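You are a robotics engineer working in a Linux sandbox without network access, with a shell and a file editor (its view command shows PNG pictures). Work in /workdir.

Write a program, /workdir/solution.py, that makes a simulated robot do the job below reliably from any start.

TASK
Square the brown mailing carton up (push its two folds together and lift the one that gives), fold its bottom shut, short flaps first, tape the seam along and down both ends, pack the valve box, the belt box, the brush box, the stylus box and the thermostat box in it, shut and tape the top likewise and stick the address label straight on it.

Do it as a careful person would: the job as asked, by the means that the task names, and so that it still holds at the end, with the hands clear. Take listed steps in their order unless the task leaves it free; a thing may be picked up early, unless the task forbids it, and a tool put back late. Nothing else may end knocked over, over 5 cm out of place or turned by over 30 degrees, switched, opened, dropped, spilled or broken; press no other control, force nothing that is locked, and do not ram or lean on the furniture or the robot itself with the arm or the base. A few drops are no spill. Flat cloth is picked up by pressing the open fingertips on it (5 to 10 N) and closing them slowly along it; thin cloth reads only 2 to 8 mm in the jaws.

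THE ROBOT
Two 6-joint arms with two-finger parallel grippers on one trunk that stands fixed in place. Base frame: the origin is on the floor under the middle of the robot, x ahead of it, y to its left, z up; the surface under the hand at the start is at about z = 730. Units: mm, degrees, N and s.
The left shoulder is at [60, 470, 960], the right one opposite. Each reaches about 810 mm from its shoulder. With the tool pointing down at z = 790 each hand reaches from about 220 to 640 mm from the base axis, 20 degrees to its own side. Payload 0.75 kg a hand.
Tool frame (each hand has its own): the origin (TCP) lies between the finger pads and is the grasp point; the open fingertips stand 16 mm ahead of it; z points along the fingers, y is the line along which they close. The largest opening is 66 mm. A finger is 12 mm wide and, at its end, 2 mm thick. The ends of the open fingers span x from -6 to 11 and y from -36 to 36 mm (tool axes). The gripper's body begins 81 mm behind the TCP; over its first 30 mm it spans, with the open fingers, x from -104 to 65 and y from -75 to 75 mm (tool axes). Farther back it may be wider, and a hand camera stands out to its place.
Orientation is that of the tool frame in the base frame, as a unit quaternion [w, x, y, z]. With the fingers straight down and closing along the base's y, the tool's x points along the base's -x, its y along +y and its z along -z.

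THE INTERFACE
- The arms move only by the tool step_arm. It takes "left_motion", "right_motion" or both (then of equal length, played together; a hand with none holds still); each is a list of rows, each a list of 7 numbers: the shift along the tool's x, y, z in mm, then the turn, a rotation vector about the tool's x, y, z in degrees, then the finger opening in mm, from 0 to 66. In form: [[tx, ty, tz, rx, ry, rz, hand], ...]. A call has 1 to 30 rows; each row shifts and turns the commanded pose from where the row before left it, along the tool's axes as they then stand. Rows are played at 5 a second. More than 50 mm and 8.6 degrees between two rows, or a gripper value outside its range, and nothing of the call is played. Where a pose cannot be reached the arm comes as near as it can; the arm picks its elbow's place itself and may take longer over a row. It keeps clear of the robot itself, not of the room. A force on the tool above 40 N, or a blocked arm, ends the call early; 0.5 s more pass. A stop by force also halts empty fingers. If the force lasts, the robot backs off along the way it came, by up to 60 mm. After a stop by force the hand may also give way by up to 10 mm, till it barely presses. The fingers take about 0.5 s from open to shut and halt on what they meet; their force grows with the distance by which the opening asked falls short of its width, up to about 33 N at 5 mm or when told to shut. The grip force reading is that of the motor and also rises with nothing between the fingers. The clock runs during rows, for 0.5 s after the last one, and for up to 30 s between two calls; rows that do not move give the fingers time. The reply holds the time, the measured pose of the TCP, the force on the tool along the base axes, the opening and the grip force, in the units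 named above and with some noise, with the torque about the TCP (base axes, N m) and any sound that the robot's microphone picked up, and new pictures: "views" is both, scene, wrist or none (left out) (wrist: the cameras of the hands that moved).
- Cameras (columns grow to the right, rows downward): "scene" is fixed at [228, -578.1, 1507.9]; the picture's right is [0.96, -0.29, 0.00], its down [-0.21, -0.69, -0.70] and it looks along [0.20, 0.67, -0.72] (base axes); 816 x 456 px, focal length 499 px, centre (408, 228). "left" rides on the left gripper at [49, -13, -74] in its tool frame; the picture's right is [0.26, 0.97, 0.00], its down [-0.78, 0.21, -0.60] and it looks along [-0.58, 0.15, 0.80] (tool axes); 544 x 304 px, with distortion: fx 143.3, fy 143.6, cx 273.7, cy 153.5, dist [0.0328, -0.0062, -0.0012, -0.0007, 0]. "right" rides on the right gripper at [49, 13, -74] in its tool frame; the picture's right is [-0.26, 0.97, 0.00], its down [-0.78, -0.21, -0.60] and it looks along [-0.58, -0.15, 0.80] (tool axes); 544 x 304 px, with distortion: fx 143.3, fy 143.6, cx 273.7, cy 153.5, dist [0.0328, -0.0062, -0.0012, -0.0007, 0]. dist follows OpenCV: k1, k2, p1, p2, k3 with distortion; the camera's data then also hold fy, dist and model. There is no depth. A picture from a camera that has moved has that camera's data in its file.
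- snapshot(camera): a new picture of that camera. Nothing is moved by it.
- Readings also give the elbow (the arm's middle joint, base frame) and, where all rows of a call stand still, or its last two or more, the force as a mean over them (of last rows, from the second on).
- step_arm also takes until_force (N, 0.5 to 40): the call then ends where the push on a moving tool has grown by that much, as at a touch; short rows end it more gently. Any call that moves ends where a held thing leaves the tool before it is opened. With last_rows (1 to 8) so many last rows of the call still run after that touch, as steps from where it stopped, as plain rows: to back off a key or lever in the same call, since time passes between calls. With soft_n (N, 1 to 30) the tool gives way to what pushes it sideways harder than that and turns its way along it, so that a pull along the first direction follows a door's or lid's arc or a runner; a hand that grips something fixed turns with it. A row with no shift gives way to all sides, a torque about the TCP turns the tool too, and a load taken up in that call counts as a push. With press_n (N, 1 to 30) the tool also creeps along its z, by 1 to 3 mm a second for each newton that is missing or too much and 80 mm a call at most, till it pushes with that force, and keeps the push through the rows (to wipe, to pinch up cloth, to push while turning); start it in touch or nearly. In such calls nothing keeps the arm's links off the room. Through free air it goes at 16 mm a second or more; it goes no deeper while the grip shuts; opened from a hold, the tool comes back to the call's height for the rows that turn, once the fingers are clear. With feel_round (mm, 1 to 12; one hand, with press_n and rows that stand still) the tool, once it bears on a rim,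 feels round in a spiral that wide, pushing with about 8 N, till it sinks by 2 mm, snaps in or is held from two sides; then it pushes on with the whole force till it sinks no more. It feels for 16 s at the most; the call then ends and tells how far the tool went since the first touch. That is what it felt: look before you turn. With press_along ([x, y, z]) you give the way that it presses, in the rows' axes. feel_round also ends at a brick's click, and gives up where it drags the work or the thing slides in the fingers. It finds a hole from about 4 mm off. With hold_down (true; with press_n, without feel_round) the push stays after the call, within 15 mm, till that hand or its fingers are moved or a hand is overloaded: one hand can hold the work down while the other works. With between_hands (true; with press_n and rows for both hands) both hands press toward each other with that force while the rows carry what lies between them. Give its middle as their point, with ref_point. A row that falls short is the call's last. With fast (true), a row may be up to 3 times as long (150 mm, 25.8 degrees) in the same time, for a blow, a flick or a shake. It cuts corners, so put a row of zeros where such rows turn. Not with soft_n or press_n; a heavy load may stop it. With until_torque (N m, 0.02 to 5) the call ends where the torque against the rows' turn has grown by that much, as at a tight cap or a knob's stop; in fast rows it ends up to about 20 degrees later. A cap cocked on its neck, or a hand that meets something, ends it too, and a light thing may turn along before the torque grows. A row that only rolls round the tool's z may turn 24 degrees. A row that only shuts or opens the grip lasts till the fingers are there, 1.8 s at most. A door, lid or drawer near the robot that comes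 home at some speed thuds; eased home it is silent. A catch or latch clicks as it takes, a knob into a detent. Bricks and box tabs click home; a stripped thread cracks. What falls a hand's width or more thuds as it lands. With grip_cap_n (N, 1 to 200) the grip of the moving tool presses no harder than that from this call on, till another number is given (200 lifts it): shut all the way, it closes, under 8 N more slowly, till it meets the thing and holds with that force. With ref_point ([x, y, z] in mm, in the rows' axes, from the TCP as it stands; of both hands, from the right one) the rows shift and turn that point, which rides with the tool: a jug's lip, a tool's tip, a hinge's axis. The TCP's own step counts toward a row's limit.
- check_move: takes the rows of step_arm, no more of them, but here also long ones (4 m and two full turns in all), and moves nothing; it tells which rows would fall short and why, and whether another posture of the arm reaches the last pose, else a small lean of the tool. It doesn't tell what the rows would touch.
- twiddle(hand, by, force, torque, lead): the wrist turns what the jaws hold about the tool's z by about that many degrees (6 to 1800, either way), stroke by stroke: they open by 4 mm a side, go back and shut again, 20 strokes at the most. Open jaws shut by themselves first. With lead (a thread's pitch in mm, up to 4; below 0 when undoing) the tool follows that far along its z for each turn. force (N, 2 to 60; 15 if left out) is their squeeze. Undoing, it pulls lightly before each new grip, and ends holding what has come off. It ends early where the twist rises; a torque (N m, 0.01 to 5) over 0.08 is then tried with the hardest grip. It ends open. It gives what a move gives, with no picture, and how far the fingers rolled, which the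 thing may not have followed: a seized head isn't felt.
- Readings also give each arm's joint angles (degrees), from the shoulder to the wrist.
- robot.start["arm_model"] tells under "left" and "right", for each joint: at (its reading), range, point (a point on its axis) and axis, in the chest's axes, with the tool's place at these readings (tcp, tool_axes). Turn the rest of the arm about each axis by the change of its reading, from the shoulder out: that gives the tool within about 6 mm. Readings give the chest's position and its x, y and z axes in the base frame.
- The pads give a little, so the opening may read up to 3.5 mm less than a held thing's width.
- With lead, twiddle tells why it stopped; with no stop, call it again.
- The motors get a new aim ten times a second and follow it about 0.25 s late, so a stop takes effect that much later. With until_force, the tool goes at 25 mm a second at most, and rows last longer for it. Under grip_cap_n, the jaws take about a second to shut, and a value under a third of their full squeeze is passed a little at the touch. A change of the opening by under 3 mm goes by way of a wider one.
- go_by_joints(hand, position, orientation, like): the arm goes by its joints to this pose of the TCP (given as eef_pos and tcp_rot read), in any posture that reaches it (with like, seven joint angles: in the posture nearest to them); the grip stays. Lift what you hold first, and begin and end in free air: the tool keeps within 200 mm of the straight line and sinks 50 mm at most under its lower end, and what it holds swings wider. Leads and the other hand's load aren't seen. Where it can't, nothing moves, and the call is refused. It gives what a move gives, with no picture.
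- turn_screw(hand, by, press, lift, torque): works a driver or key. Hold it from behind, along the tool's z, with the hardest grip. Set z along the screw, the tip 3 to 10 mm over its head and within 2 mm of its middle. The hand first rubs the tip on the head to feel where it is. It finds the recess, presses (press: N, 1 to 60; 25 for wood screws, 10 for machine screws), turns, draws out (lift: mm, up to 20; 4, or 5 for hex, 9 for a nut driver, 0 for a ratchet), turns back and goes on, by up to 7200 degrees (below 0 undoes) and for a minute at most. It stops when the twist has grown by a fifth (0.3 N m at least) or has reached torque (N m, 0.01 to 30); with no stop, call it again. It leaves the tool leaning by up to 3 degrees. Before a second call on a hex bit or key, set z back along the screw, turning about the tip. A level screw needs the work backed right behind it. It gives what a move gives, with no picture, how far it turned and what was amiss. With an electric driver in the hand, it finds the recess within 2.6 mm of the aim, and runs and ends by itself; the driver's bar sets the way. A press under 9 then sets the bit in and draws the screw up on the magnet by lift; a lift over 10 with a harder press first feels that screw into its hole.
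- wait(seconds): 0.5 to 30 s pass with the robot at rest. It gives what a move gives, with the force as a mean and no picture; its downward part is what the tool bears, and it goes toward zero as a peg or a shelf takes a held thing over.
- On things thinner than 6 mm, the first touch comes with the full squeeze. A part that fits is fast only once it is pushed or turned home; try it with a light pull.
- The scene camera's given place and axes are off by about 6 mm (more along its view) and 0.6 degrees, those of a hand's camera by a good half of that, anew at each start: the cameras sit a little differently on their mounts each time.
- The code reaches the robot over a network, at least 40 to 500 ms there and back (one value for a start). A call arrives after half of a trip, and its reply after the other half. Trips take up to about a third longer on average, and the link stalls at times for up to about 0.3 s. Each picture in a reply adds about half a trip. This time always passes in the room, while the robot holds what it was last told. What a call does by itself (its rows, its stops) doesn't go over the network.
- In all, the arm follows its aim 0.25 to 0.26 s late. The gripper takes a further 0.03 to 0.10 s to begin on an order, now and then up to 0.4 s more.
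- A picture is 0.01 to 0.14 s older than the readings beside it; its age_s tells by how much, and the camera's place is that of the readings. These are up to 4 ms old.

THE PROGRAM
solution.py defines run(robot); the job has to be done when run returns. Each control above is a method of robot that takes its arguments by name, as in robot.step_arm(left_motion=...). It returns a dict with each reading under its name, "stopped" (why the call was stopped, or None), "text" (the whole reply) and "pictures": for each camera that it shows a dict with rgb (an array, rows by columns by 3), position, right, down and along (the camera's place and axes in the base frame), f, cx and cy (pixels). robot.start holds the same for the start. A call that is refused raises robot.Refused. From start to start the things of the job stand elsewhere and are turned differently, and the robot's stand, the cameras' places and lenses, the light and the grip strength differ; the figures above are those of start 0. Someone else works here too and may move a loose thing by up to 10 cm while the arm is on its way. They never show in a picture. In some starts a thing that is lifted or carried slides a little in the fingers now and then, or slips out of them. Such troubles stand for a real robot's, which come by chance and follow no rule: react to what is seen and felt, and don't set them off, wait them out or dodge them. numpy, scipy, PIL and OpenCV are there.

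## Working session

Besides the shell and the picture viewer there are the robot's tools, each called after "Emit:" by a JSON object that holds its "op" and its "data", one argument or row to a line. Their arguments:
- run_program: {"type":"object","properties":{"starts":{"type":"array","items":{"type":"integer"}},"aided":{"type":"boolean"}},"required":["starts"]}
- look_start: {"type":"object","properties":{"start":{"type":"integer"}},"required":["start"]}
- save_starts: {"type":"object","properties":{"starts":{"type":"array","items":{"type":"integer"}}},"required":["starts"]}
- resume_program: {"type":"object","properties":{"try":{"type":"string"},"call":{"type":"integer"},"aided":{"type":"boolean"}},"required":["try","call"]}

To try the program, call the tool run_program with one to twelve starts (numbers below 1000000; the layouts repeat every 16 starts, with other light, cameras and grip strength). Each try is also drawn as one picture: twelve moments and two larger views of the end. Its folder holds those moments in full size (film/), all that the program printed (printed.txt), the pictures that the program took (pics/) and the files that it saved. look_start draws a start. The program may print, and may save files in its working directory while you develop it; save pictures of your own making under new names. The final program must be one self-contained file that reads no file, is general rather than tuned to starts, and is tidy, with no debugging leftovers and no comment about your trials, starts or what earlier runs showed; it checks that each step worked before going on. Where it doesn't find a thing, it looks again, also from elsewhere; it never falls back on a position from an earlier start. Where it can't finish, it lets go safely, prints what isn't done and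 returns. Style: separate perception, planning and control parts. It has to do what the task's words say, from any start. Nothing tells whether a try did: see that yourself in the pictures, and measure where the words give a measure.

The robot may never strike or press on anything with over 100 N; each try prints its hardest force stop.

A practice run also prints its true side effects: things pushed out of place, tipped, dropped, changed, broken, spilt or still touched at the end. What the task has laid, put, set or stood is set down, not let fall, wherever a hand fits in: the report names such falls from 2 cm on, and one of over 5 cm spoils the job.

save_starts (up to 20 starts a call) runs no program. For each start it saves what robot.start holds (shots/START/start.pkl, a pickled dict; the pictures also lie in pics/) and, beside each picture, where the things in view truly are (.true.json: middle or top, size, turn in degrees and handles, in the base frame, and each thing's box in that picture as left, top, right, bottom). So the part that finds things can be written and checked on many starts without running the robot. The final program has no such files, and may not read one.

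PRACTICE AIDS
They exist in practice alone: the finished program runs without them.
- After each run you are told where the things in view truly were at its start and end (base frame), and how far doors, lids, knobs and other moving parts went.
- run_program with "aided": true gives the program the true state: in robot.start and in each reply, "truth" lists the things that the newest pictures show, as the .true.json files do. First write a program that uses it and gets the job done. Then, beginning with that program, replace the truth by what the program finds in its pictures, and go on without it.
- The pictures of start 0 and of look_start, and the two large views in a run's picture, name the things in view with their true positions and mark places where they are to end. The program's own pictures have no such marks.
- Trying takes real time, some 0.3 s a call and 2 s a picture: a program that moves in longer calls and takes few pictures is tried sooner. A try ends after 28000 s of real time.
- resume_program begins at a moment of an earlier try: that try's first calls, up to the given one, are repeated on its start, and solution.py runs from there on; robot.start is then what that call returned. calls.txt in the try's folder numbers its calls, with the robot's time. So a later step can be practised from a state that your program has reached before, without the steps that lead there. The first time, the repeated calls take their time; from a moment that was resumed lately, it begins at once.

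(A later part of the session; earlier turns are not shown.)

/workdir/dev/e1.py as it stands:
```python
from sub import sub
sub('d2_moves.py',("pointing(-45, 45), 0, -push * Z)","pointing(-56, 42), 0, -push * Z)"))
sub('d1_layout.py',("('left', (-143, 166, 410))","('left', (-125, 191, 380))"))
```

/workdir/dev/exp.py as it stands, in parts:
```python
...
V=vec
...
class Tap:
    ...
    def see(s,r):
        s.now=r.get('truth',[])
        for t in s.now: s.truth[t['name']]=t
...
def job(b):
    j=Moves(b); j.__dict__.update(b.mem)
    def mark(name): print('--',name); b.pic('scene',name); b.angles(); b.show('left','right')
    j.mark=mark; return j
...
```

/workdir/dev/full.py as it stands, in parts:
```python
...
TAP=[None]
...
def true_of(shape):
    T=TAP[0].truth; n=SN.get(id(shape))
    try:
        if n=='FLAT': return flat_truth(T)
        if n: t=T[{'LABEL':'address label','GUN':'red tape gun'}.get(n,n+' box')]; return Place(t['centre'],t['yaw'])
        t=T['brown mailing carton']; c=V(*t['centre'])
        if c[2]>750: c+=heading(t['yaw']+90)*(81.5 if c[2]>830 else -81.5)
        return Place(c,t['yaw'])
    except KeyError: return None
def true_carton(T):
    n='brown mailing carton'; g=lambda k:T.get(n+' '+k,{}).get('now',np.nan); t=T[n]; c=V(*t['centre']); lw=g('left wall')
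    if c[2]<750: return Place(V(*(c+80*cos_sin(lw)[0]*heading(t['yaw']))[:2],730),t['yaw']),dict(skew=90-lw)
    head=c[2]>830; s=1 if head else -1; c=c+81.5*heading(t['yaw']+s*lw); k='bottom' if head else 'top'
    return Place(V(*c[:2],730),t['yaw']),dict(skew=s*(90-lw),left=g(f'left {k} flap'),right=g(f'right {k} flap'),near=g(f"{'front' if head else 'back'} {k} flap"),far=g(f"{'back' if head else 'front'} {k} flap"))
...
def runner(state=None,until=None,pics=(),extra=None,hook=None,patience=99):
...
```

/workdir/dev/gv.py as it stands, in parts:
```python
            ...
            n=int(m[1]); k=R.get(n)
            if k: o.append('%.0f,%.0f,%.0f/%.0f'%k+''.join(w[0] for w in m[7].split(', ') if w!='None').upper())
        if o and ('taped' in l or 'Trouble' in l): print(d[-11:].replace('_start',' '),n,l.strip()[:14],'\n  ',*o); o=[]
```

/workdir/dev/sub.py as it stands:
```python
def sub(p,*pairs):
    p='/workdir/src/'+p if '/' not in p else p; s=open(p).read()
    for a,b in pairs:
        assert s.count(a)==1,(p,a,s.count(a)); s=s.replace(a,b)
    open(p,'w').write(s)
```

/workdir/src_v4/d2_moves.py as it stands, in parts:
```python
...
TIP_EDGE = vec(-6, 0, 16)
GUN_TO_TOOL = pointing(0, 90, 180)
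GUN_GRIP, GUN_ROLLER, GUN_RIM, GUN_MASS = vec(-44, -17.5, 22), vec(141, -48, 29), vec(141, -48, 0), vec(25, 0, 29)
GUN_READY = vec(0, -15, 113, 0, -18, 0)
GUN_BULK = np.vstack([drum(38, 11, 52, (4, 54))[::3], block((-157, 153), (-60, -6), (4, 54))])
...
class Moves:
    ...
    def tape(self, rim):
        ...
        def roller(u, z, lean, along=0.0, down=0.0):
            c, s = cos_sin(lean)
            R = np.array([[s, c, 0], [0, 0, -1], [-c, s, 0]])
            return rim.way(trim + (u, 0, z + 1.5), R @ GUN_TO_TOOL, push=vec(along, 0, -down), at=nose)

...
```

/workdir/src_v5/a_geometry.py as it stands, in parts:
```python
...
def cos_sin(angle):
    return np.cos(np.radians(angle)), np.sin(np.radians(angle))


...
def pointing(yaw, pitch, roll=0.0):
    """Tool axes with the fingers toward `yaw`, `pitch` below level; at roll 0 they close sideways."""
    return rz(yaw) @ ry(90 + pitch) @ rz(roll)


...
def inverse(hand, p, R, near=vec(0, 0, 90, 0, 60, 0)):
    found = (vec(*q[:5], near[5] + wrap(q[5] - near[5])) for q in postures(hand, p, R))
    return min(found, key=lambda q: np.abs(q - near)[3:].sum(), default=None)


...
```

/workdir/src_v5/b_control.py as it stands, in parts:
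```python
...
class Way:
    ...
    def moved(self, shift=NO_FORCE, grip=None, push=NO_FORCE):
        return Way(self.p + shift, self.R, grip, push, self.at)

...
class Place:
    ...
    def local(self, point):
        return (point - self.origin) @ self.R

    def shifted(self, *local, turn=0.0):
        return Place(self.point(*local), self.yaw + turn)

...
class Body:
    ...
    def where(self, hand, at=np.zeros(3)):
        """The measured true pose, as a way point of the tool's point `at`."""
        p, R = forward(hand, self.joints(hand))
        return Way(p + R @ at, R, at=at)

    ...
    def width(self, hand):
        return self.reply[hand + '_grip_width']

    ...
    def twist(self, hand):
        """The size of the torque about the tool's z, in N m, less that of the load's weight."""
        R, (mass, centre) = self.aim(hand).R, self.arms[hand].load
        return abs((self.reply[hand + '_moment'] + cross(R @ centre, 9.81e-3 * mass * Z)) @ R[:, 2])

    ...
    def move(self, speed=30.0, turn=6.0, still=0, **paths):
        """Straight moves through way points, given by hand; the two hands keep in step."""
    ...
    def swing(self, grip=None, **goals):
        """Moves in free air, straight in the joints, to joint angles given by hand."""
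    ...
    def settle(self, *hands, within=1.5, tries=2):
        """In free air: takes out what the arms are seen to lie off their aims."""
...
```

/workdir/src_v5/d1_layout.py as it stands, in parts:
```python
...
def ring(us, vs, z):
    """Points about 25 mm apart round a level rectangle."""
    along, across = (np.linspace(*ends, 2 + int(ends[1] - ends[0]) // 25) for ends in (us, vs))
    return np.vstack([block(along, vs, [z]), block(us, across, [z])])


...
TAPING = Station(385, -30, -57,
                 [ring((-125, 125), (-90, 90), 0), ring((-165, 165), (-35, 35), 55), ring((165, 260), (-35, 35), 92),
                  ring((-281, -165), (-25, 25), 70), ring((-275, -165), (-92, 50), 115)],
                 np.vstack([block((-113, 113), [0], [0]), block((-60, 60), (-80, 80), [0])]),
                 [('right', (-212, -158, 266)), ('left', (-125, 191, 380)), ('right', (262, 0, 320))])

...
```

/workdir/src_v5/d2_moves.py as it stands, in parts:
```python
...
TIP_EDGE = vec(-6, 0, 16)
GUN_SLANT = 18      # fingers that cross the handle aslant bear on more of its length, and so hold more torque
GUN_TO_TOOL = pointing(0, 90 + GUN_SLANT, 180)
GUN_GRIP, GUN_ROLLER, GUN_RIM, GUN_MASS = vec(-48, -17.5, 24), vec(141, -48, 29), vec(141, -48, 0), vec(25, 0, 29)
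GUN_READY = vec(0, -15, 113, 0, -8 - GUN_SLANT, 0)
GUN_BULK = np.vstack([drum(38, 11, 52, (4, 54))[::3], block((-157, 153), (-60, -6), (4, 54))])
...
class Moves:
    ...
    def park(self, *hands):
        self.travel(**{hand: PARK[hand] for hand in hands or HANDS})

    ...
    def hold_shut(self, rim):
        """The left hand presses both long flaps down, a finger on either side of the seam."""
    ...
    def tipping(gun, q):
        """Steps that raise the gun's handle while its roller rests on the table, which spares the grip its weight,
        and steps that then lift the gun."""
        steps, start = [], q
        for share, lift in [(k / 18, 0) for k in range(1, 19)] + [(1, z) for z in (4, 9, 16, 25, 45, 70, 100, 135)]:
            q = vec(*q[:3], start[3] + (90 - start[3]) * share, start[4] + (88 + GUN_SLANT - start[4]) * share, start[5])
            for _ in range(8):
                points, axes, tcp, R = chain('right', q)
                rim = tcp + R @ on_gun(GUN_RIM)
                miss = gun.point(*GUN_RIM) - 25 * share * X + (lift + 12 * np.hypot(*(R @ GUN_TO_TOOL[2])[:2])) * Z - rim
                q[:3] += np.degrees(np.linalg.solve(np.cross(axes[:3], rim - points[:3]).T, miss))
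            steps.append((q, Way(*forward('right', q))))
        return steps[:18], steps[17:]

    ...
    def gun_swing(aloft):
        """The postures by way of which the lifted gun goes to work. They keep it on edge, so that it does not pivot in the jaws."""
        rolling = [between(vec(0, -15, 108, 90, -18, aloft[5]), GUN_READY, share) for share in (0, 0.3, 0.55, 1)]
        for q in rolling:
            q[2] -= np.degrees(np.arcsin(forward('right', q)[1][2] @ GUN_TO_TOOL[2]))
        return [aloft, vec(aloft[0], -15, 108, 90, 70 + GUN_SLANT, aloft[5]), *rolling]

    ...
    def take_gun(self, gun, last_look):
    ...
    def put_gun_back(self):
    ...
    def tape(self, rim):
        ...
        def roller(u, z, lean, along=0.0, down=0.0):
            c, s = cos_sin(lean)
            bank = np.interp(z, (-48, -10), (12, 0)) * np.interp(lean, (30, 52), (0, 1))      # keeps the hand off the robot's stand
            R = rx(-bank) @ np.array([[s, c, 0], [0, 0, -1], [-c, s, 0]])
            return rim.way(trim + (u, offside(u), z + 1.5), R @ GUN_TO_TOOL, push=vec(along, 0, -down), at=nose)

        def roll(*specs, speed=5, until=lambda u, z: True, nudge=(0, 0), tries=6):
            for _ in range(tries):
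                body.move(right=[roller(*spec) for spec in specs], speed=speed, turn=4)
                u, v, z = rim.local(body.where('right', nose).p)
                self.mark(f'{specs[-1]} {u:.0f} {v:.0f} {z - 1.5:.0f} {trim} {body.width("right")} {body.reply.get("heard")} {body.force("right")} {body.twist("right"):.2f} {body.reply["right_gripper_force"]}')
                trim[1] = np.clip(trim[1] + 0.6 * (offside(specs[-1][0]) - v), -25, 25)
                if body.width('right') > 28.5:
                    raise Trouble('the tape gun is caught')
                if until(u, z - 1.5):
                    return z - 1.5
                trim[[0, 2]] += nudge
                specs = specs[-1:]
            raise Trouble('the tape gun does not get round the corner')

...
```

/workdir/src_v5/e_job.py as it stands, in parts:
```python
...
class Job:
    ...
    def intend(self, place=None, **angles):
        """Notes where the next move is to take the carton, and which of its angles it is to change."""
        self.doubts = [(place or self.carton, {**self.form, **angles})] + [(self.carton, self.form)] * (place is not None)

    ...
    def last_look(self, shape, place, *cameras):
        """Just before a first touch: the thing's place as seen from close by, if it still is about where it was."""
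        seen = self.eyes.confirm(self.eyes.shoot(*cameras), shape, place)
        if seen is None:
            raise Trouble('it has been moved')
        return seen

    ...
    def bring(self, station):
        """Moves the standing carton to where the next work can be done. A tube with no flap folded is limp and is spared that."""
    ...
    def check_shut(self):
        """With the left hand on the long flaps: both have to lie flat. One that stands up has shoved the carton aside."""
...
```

```bash
cd /workdir/dev; cat sub.py; PYTHONPATH=/workdir/dev python3 - <<'E'
from sub import sub
sub('d2_moves.py',
('''GUN_SLANT = 18      # fingers that cross the handle aslant bear on more of its length, and so hold more torque
GUN_TO_TOOL = pointing(0, 90 + GUN_SLANT, 180)
GUN_GRIP, GUN_ROLLER, GUN_RIM, GUN_MASS = vec(-48, -17.5, 24)''','''GUN_TO_TOOL = pointing(0, 90, 180)
GUN_GRIP, GUN_ROLLER, GUN_RIM, GUN_MASS = vec(-42, -17.5, 19)'''),
('vec(0, -15, 113, 0, -8 - GUN_SLANT, 0)','vec(0, -15, 113, 0, -18, 0)'),
('start[3] + (90 - start[3]) * share, start[4] + (88 + GUN_SLANT - start[4]) * share','start[3] + (86 - start[3]) * share, start[4] + (88 - start[4]) * share'),
('70 + GUN_SLANT','70'),
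('''            bank = np.interp(z, (-48, -10), (12, 0)) * np.interp(lean, (30, 52), (0, 1))      # keeps the hand off the robot's stand
            R = rx(-bank) @ np.array([[s, c, 0], [0, 0, -1], [-c, s, 0]])''','''            R = np.array([[s, c, 0], [0, 0, -1], [-c, s, 0]])'''))
sub('d1_layout.py',
("ring((-281, -165), (-25, 25), 70), ring((-275, -165), (-92, 50), 115)]","ring((-281, -165), (-25, 25), 70), ring((-240, 230), (-50, 50), 92)]"),
("(-212, -158, 266)","(-257, -193, 280)"))
E
diff ../src_v4/d1_layout.py ../src/d1_layout.py
cat > x_pry.py <<'E'
from full import *
def gun_true(job):
    T=TAP[0].truth; p,f=true_carton(T); rim=p.shifted(0,0,182 if T['brown mailing carton']['centre'][2]>830 else 103)
    t=T['red tape gun']; d=rim.R.T@(V(*t['handles'][0])-V(*t['centre'])); c=rim.local(V(*t['centre']))
    Ln=np.degrees(np.arctan2(-d[0],d[2]))-10.6; co,s=cos_sin(Ln)
    return '%.0f,%.0f,%.0f/%.0f'%(c[0]+141*s-48*co,c[1]-1.5*d[1],c[2]-141*co-48*s,Ln)
def extra(job):
    try: job.run()
    except Stop: pass
    body,m=job.body,job.moves
    job.bring(TAPING); job.intend(); m.hold_shut(job.rim); job.check_shut(); rim=job.rim
    gun=job.see('right',GUN); m.take_gun(gun,lambda: job.last_look(GUN,gun,'right'))
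    def roller(u,z,lean,pry=0,along=0,down=0):
        c,s=cos_sin(lean+pry); R=np.array([[s,c,0],[0,0,-1],[-c,s,0]])
        nose=(rz(-pry)@(GUN_ROLLER-GUN_GRIP))@GUN_TO_TOOL
        return rim.way((u,-4 if u>0 else 3,z+1.5),R@GUN_TO_TOOL,push=vec(along,0,-down),at=nose)
    def go(*specs,speed=5,turn=2):
        body.move(right=[roller(*s) for s in specs],speed=speed,turn=turn)
        w=body.where('right'); Rg=rim.R.T@w.R@GUN_TO_TOOL.T
        print('X',TAP[0].n,specs[-1],'true',gun_true(job),'hand %.0f'%np.degrees(np.arctan2(Rg[0,0],-Rg[2,0])),'w',body.width('right'),'T %.2f'%body.twist('right'),body.reply['right_gripper_force'],body.reply.get('heard'))
    def aside(z,push=0.0): return rim.way((-35,58,z),pointing(-56,42),0,-push*Z)
    ready=roller(180,50,-6); body.swing(right=inverse('right',ready.tcp,ready.R,body.arms['right'].q))
    go((152,-20,-6),speed=30); go((140,-46,-3),speed=10); body.settle('right',within=3); body.robot.snapshot(camera='right')
    print('X ramp')
    go((126,-48,0,3,-5)); go((126,-34,0,9,-5)); go((126,-20,0,15,-5)); go((126,-6,0,21,-5)); go((126,-6,0,0,-1),turn=4); go((140,-6,-3)); go((140,-44,-3),speed=10)
    print('X static')
    for th in 12,18,24,30:
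        go((126,-36,0,th,-5)); go((126,-12,0,th,-5)); go((126,-36,0,th,-5))
    body.robot.snapshot(camera='right'); body.robot.snapshot(camera='scene'); body.robot.snapshot(camera='right')
    go((126,-36,0,0,-1),turn=4); go((145,-36,-3)); go((150,70,-3),speed=20)
    body.move(left=[body.aim('left').moved(25*Z),aside(30)],speed=15); body.move(left=aside(2,14),speed=8)
    go((-60,80,10),(-160,60,52),speed=30,turn=6); go((-150,-5,52),speed=10); body.settle('right',within=3); go((-140,-5,52))
    print('X ramp left')
    go((-126,-3,52,5,5)); go((-126,-17,52,12,5)); go((-126,-31,52,19,5)); go((-126,-45,52,26,5)); go((-126,-45,52,0,1),turn=4); go((-145,-40,52)); go((-145,-5,52),speed=10)
    print('X static left')
    for th in 12,18,24,30:
        go((-126,-5,52,th,5)); go((-126,-29,52,th,5)); go((-126,-5,52,th,5))
    body.robot.snapshot(camera='right'); body.robot.snapshot(camera='scene'); body.robot.snapshot(camera='right')
    go((-126,-15,52,0,1),turn=4); go((-150,-15,52)); go((-170,50,40),(-100,90,0),speed=15,turn=5)
    body.move(left=[aside(30),aside(110)]); m.park('left'); m.put_gun_back()
run=runner(until=6,extra=extra,patience=3)
E
cp ../solution.py ../solution_dev.py; printf "import sys; sys.path.insert(0,'/workdir/dev')\nfrom x_pry import run\n" > ../solution.py; timeout 300 python3 gchk.py 0 2 8 15 | tail; timeout 250 python3 tchk.py 8 2 7 15 | cut -c1-200
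```

```text
def sub(p,*pairs):
    p='/workdir/src/'+p if '/' not in p else p; s=open(p).read()
    for a,b in pairs:
        assert s.count(a)==1,(p,a,s.count(a)); s=s.replace(a,b)
    open(p,'w').write(s)
28c28,29
<                  [ring((-125, 125), (-90, 90), 0), ring((-165, 165), (-40, 40), 65), ring((-240, 230), (-50, 50), 92)],
---
>                  [ring((-125, 125), (-90, 90), 0), ring((-165, 165), (-35, 35), 55), ring((165, 260), (-35, 35), 92),
>                   ring((-281, -165), (-25, 25), 70), ring((-240, 230), (-50, 50), 92)],
30c31
<                  [('right', (-257, -193, 309)), ('left', (-143, 166, 410)), ('right', (262, 0, 320))])
---
>                  [('right', (-257, -193, 280)), ('left', (-125, 191, 380)), ('right', (262, 0, 320))])
0 gun [ 440. -430.] -14 q [   6.   25.  124.   -0.   31. -161.] aloft [ -30.   12.  115.   86.   88. -161.] n 4 [4, 6, 6, 4, 1, 1, 1, 0, 0, 0, 0, 0, 0, 0, 0, 0, 0, -1, -1, -1, 0]
2 gun [ 367. -430.] 4 q [   4.   18.  139.   -0.   23. -171.] aloft [ -33.    0.  133.   86.   88. -171.] n 4 [4, 6, 6, 4, 1, 1, 1, 0, 0, 0, 0, 0, 0, 0, 0, 0, 0, -1, -1, -1, 0]
8 gun [ 463. -440.] 17 q [  0.  29. 116.   0.  35. 163.] aloft [-21.  16. 121.  86.  88. 163.] n 4 [4, 6, 6, 5, 1, 1, 1, 0, 0, 0, 0, 0, 0, 0, 0, 0, 0, -1, -1, -1, 0]
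15 gun [ 363. -409.] 9 q [  8.  18. 139.   0.  23. 171.] aloft [-22.   0. 139.  86.  88. 171.] n 3 [4, 6, 7, 5, 1, 1, 1, 0, 0, 0, 0, 0, 0, 0, 0, 0, 0, -1, -1, -1, 0]
[-175. -104.    2. -175. -105. -175.] [175.  70. 178. 175. 126. 175.]
60 [[-113.0, 31.0, 52.0], [-160.0, 31.0, 50.0], [114.0, 22.0, 55.0], [157.0, 22.0, 59.0]]
80 [[-113.0, 31.0, 65.0], [-164.0, 31.0, 78.0], [114.0, 22.0, 79.0], [162.0, 22.0, 79.0]]
100 [[-165.0, 31.0, 91.0], [209.0, -30.0, 98.0], [229.0, -30.0, 92.0], [255.0, 20.0, 100.0], [-111.0, 31.0, 100.0]]
120 [[268.0, -30.0, 117.0], [259.0, 20.0, 117.0], [37.0, 29.0, 111.0], [-80.0, 31.0, 114.0], [-169.0, 31.0, 119.0], [-205.0, 29.0, 118.0], [-289.0, -67.0, 118.0], [-289.0, -97.0, 118.0], [-284.0, -97.
8 [358. -51.] -60 103 slab 8 feeder 36 other 147 reach 554 [-264. -186.  197.] 182 slab 87 feeder 105 other 182 reach 557 [-264. -186.  297.]
2 [385. -35.] -56 103 slab 8 feeder 14 other 50 reach 554 [-264. -186.  197.] 182 slab 87 feeder 84 other 79 reach 557 [-264. -186.  297.]
7 [409. -35.] -56 103 slab 8 feeder 38 other 146 reach 553 [-264. -186.  197.] 182 slab 87 feeder 105 other 180 reach 557 [-264. -186.  297.]
15 [385. -35.] -56 103 slab 8 feeder 14 other 53 reach 554 [-264. -186.  197.] 182 slab 87 feeder 85 other 85 reach 557 [-264. -186.  297.]
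```

```bash
cd /workdir/dev; sed -i 's/^        c,s=cos_sin(lean+pry); R=/        pry*=np.sign(along); c,s=cos_sin(lean+pry); R=/' x_pry.py; grep -n "pry\*=" x_pry.py; python3 -c "import x_pry"
```

```text
14:        pry*=np.sign(along); c,s=cos_sin(lean+pry); R=np.array([[s,c,0],[0,0,-1],[-c,s,0]])
```

Emit:
{"op": "run_program", "data": {
  "starts": [24,34,31,29],
  "aided": true
}}

```text
start 24: the program ran to its end; ended at 554 s after 251 calls; force stops 0; side effects: none; picture: runs/073_start24/film.png
truly, at the start (base frame, mm): brown mailing carton middle [406.0, 18.0, 732.0], turned -87.0 degrees; valve box middle [535.0, 421.0, 758.0], turned 2.0 degrees; brown mailing carton inside top [362.0, 16.0, 813.0], turned -87.0 degrees; belt box middle [549.0, 306.0, 751.0], turned 2.0 degrees; brush box middle [412.0, 413.0, 753.0], turned 2.0 degrees; stylus box middle [449.0, 297.0, 750.0], turned 2.0 degrees; thermostat box middle [365.0, 309.0, 755.0], turned 2.0 degrees; address label middle [597.0, -277.0, 805.0], turned -92.0 degrees; order board middle [459.0, 353.0, 734.0], turned -88.0 degrees; brown mailing carton front bottom flap middle [315.0, 13.0, 732.0], turned to 0.0 degrees (shut 90.0, open 0.0); brown mailing carton left bottom flap middle [317.0, 43.0, 738.0], turned to 0.0 degrees (shut 90.0, open 0.0); brown mailing carton back bottom flap middle [325.0, -147.0, 741.0], turned to 0.0 degrees (shut 90.0, open 0.0); brown mailing carton right bottom flap middle [330.0, -177.0, 735.0], turned to -0.0 degrees (shut 90.0, open 0.0); brown mailing carton left wall middle [404.0, 48.0, 738.0], turned to 2.0 degrees (shut 90.0, open 0.0); brown mailing carton back wall middle [416.0, -141.0, 741.0], turned to 178.0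 degrees (shut 90.0, open 0.0); brown mailing carton right wall middle [418.0, -171.0, 735.0], turned to 2.0 degrees (shut 90.0, open 0.0)
truly, at the end (base frame, mm): brown mailing carton middle [338.0, -54.0, 861.0], turned -78.0 degrees; valve box middle [535.0, 421.0, 758.0], turned 2.0 degrees; belt box middle [549.0, 306.0, 751.0], turned 2.0 degrees; brush box middle [412.0, 413.0, 753.0], turned 2.0 degrees; stylus box middle [449.0, 297.0, 750.0], turned 2.0 degrees; thermostat box middle [365.0, 309.0, 755.0], turned 2.0 degrees; address label middle [597.0, -277.0, 805.0], turned -92.0 degrees; red tape gun middle [513.0, -423.0, 759.0], turned 15.0 degrees; label feeder middle [623.0, -277.0, 767.0], turned -92.0 degrees; brown mailing carton right wall middle [442.0, -149.0, 861.0], turned to 88.4 degrees (shut 90.0, open 0.0); brown mailing carton right top flap middle [441.0, -149.0, 774.0], turned to -0.0 degrees (shut 90.0, open 0.0); brown mailing carton right bottom flap middle [434.0, -109.0, 906.0], turned to 93.0 degrees (shut 90.0, open 0.0); brown mailing carton front bottom flap middle [370.0, -47.0, 936.0], turned to 53.4 degrees (shut 90.0, open 0.0); brown mailing carton front top flap middle [337.0, -54.0, 770.0], turned to -1.0 degrees (shut 90.0, open 0.0); brown mailing carton back bottom flap middle [467.0, -31.0, 936.0], turned to 53.3 degrees (shut 90.0, open 0.0); brown mailing carton left wall middle [396.0, 70.0, 861.0], turned to 88.4 degrees (shut 90.0, open 0.0)
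truly, parts that move: brown mailing carton front bottom flap turns from 90 (shut) to 0 (open) degrees: 0 at the start, -56 to 90.9 on the way, 53.4 at the end; brown mailing carton left bottom flap turns from 90 (shut) to 0 (open) degrees: 0 at the start, 0 to 157.5 on the way, 95.1 at the end; brown mailing carton back bottom flap turns from 90 (shut) to 0 (open) degrees: 0 at the start, -60.4 to 90.4 on the way, 53.3 at the end; brown mailing carton right bottom flap turns from 90 (shut) to 0 (open) degrees: -0 at the start, -0 to 153.9 on the way, 93 at the end; brown mailing carton left wall turns from 90 (shut) to 0 (open) degrees: 2 at the start, 2 to 112.3 on the way, 88.4 at the end; brown mailing carton back wall turns from 90 (shut) to 0 (open) degrees: 178 at the start, 45 to 178 on the way, 91.6 at the end; brown mailing carton right wall turns from 90 (shut) to 0 (open) degrees: 2 at the start, 2 to 135 on the way, 88.4 at the end; brown mailing carton left top flap turns from 90 (shut) to 0 (open) degrees: 0 at the start, 0 to 0 on the way, 0 at the end

start 34: the program ran to its end; ended at 483 s after 231 calls; force stops 0; side effects: none; picture: runs/073_start34/film.png
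truly, at the start (base frame, mm): brown mailing carton middle [327.0, -16.0, 732.0], turned -93.0 degrees; valve box middle [292.0, 283.0, 758.0], turned 178.0 degrees; brown mailing carton inside top [283.0, -14.0, 813.0], turned -93.0 degrees; belt box middle [287.0, 400.0, 751.0], turned 178.0 degrees; brush box middle [415.0, 282.0, 753.0], turned 178.0 degrees; stylus box middle [387.0, 401.0, 750.0], turned 178.0 degrees; thermostat box middle [471.0, 382.0, 755.0], turned 178.0 degrees; address label middle [509.0, -280.0, 805.0], turned -90.0 degrees; brown mailing carton left wall middle [329.0, 14.0, 738.0], turned to 2.0 degrees (shut 90.0, open 0.0); brown mailing carton left top flap middle [416.0, 9.0, 738.0], turned to 0.0 degrees (shut 90.0, open 0.0); brown mailing carton front top flap middle [418.0, -21.0, 732.0], turned to 0.0 degrees (shut 90.0, open 0.0); brown mailing carton left bottom flap middle [241.0, 18.0, 738.0], turned to 0.0 degrees (shut 90.0, open 0.0); brown mailing carton front bottom flap middle [236.0, -11.0, 732.0], turned to 0.0 degrees (shut 90.0, open 0.0); brown mailing carton back wall middle [318.0, -176.0, 741.0], turned to 178.0 degrees (shut 90.0, open 0.0); brown mailing carton back top flap middle [410.0, -181.0, 741.0], turned to 0.0 degrees (shut 90.0, open 0.0); order board middle [373.0, 346.0, 734.0], turned 88.0 degrees
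truly, at the end (base frame, mm): brown mailing carton middle [409.0, -102.0, 861.0], turned -52.0 degrees; valve box middle [292.0, 283.0, 758.0], turned 178.0 degrees; brown mailing carton inside top [473.0, -51.0, 906.0], turned -52.0 degrees; belt box middle [287.0, 400.0, 751.0], turned 178.0 degrees; brush box middle [415.0, 282.0, 753.0], turned 178.0 degrees; stylus box middle [387.0, 401.0, 750.0], turned 178.0 degrees; thermostat box middle [471.0, 382.0, 755.0], turned 178.0 degrees; address label middle [509.0, -280.0, 805.0], turned -90.0 degrees; red tape gun middle [419.0, -440.0, 759.0], turned -4.0 degrees; label feeder middle [535.0, -280.0, 767.0], turned -90.0 degrees; brown mailing carton front top flap middle [409.0, -102.0, 770.0], turned to 0.5 degrees (shut 90.0, open 0.0); brown mailing carton right wall middle [545.0, -142.0, 861.0], turned to 87.6 degrees (shut 90.0, open 0.0); brown mailing carton right top flap middle [544.0, -142.0, 774.0], turned to -0.0 degrees (shut 90.0, open 0.0); brown mailing carton front bottom flap middle [432.0, -84.0, 941.0], turned to 45.5 degrees (shut 90.0, open 0.0); brown mailing carton right bottom flap middle [521.0, -109.0, 906.0], turned to 93.2 degrees (shut 90.0, open 0.0)
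truly, parts that move: brown mailing carton left wall turns from 90 (shut) to 0 (open) degrees: 2 at the start, 2 to 110.2 on the way, 87.6 at the end; brown mailing carton left top flap turns from 90 (shut) to 0 (open) degrees: 0 at the start, 0 to 0 on the way, -0 at the end; brown mailing carton front top flap turns from 90 (shut) to 0 (open) degrees: 0 at the start, 0 to 1.7 on the way, 0.5 at the end; brown mailing carton left bottom flap turns from 90 (shut) to 0 (open) degrees: 0 at the start, 0 to 157.4 on the way, 95.5 at the end; brown mailing carton front bottom flap turns from 90 (shut) to 0 (open) degrees: 0 at the start, -50.9 to 91 on the way, 45.5 at the end; brown mailing carton back wall turns from 90 (shut) to 0 (open) degrees: 178 at the start, 45 to 178 on the way, 92.4 at the end; brown mailing carton back top flap turns from 90 (shut) to 0 (open) degrees: 0 at the start, -0.3 to 3.4 on the way, 2.9 at the end; brown mailing carton back bottom flap turns from 90 (shut) to 0 (open) degrees: 0 at the start, -55.3 to 90.9 on the way, 53.7 at the end

start 31: the program ran to its end; ended at 501 s after 240 calls; force stops 0; side effects: none; picture: runs/073_start31/film.png
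truly, at the start (base frame, mm): brown mailing carton middle [316.0, 78.0, 732.0], turned -95.0 degrees; valve box middle [355.0, 464.0, 758.0], turned 87.0 degrees; brown mailing carton inside top [271.0, 82.0, 813.0], turned -95.0 degrees; belt box middle [472.0, 468.0, 751.0], turned 87.0 degrees; brush box middle [353.0, 341.0, 753.0], turned 87.0 degrees; stylus box middle [471.0, 368.0, 750.0], turned 87.0 degrees; thermostat box middle [452.0, 285.0, 755.0], turned 87.0 degrees; address label middle [509.0, -280.0, 805.0], turned -90.0 degrees; brown mailing carton back wall middle [301.0, -81.0, 741.0], turned to 178.0 degrees (shut 90.0, open 0.0); brown mailing carton left wall middle [318.0, 108.0, 738.0], turned to 2.0 degrees (shut 90.0, open 0.0); brown mailing carton back bottom flap middle [210.0, -73.0, 741.0], turned to 0.0 degrees (shut 90.0, open 0.0); brown mailing carton front bottom flap middle [225.0, 87.0, 732.0], turned to 0.0 degrees (shut 90.0, open 0.0); brown mailing carton left bottom flap middle [231.0, 116.0, 738.0], turned to 0.0 degrees (shut 90.0, open 0.0); order board middle [417.0, 383.0, 734.0], turned -3.0 degrees; brown mailing carton back top flap middle [392.0, -89.0, 741.0], turned to 0.0 degrees (shut 90.0, open 0.0); brown mailing carton front top flap middle [407.0, 70.0, 732.0], turned to 0.0 degrees (shut 90.0, open 0.0)
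truly, at the end (base frame, mm): brown mailing carton middle [398.0, -55.0, 861.0], turned -67.0 degrees; valve box middle [355.0, 464.0, 758.0], turned 87.0 degrees; brown mailing carton inside top [473.0, -22.0, 906.0], turned -67.0 degrees; belt box middle [472.0, 468.0, 751.0], turned 87.0 degrees; brush box middle [353.0, 341.0, 753.0], turned 87.0 degrees; stylus box middle [471.0, 368.0, 750.0], turned 87.0 degrees; thermostat box middle [452.0, 285.0, 755.0], turned 87.0 degrees; address label middle [509.0, -280.0, 805.0], turned -90.0 degrees; red tape gun middle [407.0, -413.0, 759.0], turned 2.0 degrees; label feeder middle [535.0, -280.0, 767.0], turned -90.0 degrees; brown mailing carton right wall middle [517.0, -123.0, 861.0], turned to 91.3 degrees (shut 90.0, open 0.0); brown mailing carton right top flap middle [517.0, -123.0, 774.0], turned to -0.0 degrees (shut 90.0, open 0.0); brown mailing carton right bottom flap middle [500.0, -86.0, 906.0], turned to 93.1 degrees (shut 90.0, open 0.0); brown mailing carton front top flap middle [397.0, -55.0, 770.0], turned to -0.8 degrees (shut 90.0, open 0.0); brown mailing carton front bottom flap middle [428.0, -42.0, 936.0], turned to 53.6 degrees (shut 90.0, open 0.0); brown mailing carton left bottom flap middle [445.0, 45.0, 904.0], turned to 95.3 degrees (shut 90.0, open 0.0)
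truly, parts that move: brown mailing carton back wall turns from 90 (shut) to 0 (open) degrees: 178 at the start, 45 to 178 on the way, 88.7 at the end; brown mailing carton left wall turns from 90 (shut) to 0 (open) degrees: 2 at the start, 2 to 110.7 on the way, 91.3 at the end; brown mailing carton back bottom flap turns from 90 (shut) to 0 (open) degrees: 0 at the start, -57.9 to 90.4 on the way, 53.3 at the end; brown mailing carton front bottom flap turns from 90 (shut) to 0 (open) degrees: 0 at the start, -54.5 to 90.7 on the way, 53.6 at the end; brown mailing carton left bottom flap turns from 90 (shut) to 0 (open) degrees: 0 at the start, 0 to 157.7 on the way, 95.3 at the end; brown mailing carton back top flap turns from 90 (shut) to 0 (open) degrees: 0 at the start, -0.1 to 0.6 on the way, 0.6 at the end; brown mailing carton front top flap turns from 90 (shut) to 0 (open) degrees: 0 at the start, -0.8 to 1 on the way, -0.8 at the end; brown mailing carton left top flap turns from 90 (shut) to 0 (open) degrees: 0 at the start, 0 to 0 on the way, 0 at the end

start 29: the program ran to its end; ended at 531 s after 265 calls; force stops 0; side effects: none; picture: runs/073_start29/film.png
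truly, at the start (base frame, mm): brown mailing carton middle [477.0, 55.0, 732.0], turned -99.0 degrees; valve box middle [414.0, 308.0, 758.0], turned 171.0 degrees; brown mailing carton inside top [433.0, 62.0, 813.0], turned -99.0 degrees; belt box middle [421.0, 424.0, 751.0], turned 171.0 degrees; brush box middle [536.0, 293.0, 753.0], turned 171.0 degrees; stylus box middle [521.0, 414.0, 750.0], turned 171.0 degrees; thermostat box middle [602.0, 386.0, 755.0], turned 171.0 degrees; address label middle [639.0, -279.0, 805.0], turned -88.0 degrees; brown mailing carton back bottom flap middle [363.0, -89.0, 741.0], turned to 0.0 degrees (shut 90.0, open 0.0); order board middle [501.0, 361.0, 734.0], turned 81.0 degrees; brown mailing carton back wall middle [453.0, -103.0, 741.0], turned to 178.0 degrees (shut 90.0, open 0.0); brown mailing carton front bottom flap middle [387.0, 69.0, 732.0], turned to 0.0 degrees (shut 90.0, open 0.0); brown mailing carton left bottom flap middle [395.0, 98.0, 738.0], turned to 0.0 degrees (shut 90.0, open 0.0); brown mailing carton left wall middle [481.0, 85.0, 738.0], turned to 2.0 degrees (shut 90.0, open 0.0); brown mailing carton back top flap middle [543.0, -117.0, 741.0], turned to 0.0 degrees (shut 90.0, open 0.0); brown mailing carton front top flap middle [567.0, 41.0, 732.0], turned to 0.0 degrees (shut 90.0, open 0.0)
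truly, at the end (base frame, mm): brown mailing carton middle [395.0, -32.0, 861.0], turned -71.0 degrees; valve box middle [414.0, 308.0, 758.0], turned 171.0 degrees; brown mailing carton inside top [472.0, -6.0, 906.0], turned -71.0 degrees; belt box middle [421.0, 424.0, 751.0], turned 171.0 degrees; brush box middle [536.0, 293.0, 753.0], turned 171.0 degrees; stylus box middle [521.0, 414.0, 750.0], turned 171.0 degrees; thermostat box middle [602.0, 386.0, 755.0], turned 171.0 degrees; address label middle [639.0, -279.0, 805.0], turned -88.0 degrees; red tape gun middle [546.0, -420.0, 759.0], turned 8.0 degrees; label feeder middle [665.0, -278.0, 767.0], turned -88.0 degrees; brown mailing carton right wall middle [509.0, -115.0, 861.0], turned to 88.1 degrees (shut 90.0, open 0.0); brown mailing carton right top flap middle [509.0, -115.0, 774.0], turned to -0.0 degrees (shut 90.0, open 0.0); brown mailing carton right bottom flap middle [497.0, -76.0, 906.0], turned to 92.9 degrees (shut 90.0, open 0.0); brown mailing carton left bottom flap middle [449.0, 59.0, 905.0], turned to 95.1 degrees (shut 90.0, open 0.0); brown mailing carton left wall middle [438.0, 97.0, 861.0], turned to 88.1 degrees (shut 90.0, open 0.0); brown mailing carton front top flap middle [394.0, -33.0, 770.0], turned to -1.0 degrees (shut 90.0, open 0.0)
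truly, parts that move: brown mailing carton back bottom flap turns from 90 (shut) to 0 (open) degrees: 0 at the start, -56.7 to 90.4 on the way, 53.3 at the end; brown mailing carton back wall turns from 90 (shut) to 0 (open) degrees: 178 at the start, 45 to 178 on the way, 91.9 at the end; brown mailing carton front bottom flap turns from 90 (shut) to 0 (open) degrees: 0 at the start, -46.3 to 90.6 on the way, 52.8 at the end; brown mailing carton left bottom flap turns from 90 (shut) to 0 (open) degrees: 0 at the start, 0 to 157.7 on the way, 95.1 at the end; brown mailing carton left wall turns from 90 (shut) to 0 (open) degrees: 2 at the start, 2 to 112.3 on the way, 88.1 at the end; brown mailing carton back top flap turns from 90 (shut) to 0 (open) degrees: 0 at the start, -0.1 to 3 on the way, 3 at the end; brown mailing carton front top flap turns from 90 (shut) to 0 (open) degrees: 0 at the start, -1 to 2.7 on the way, -1 at the end; brown mailing carton left top flap turns from 90 (shut) to 0 (open) degrees: 0 at the start, 0 to 0 on the way, 0 at the end
```

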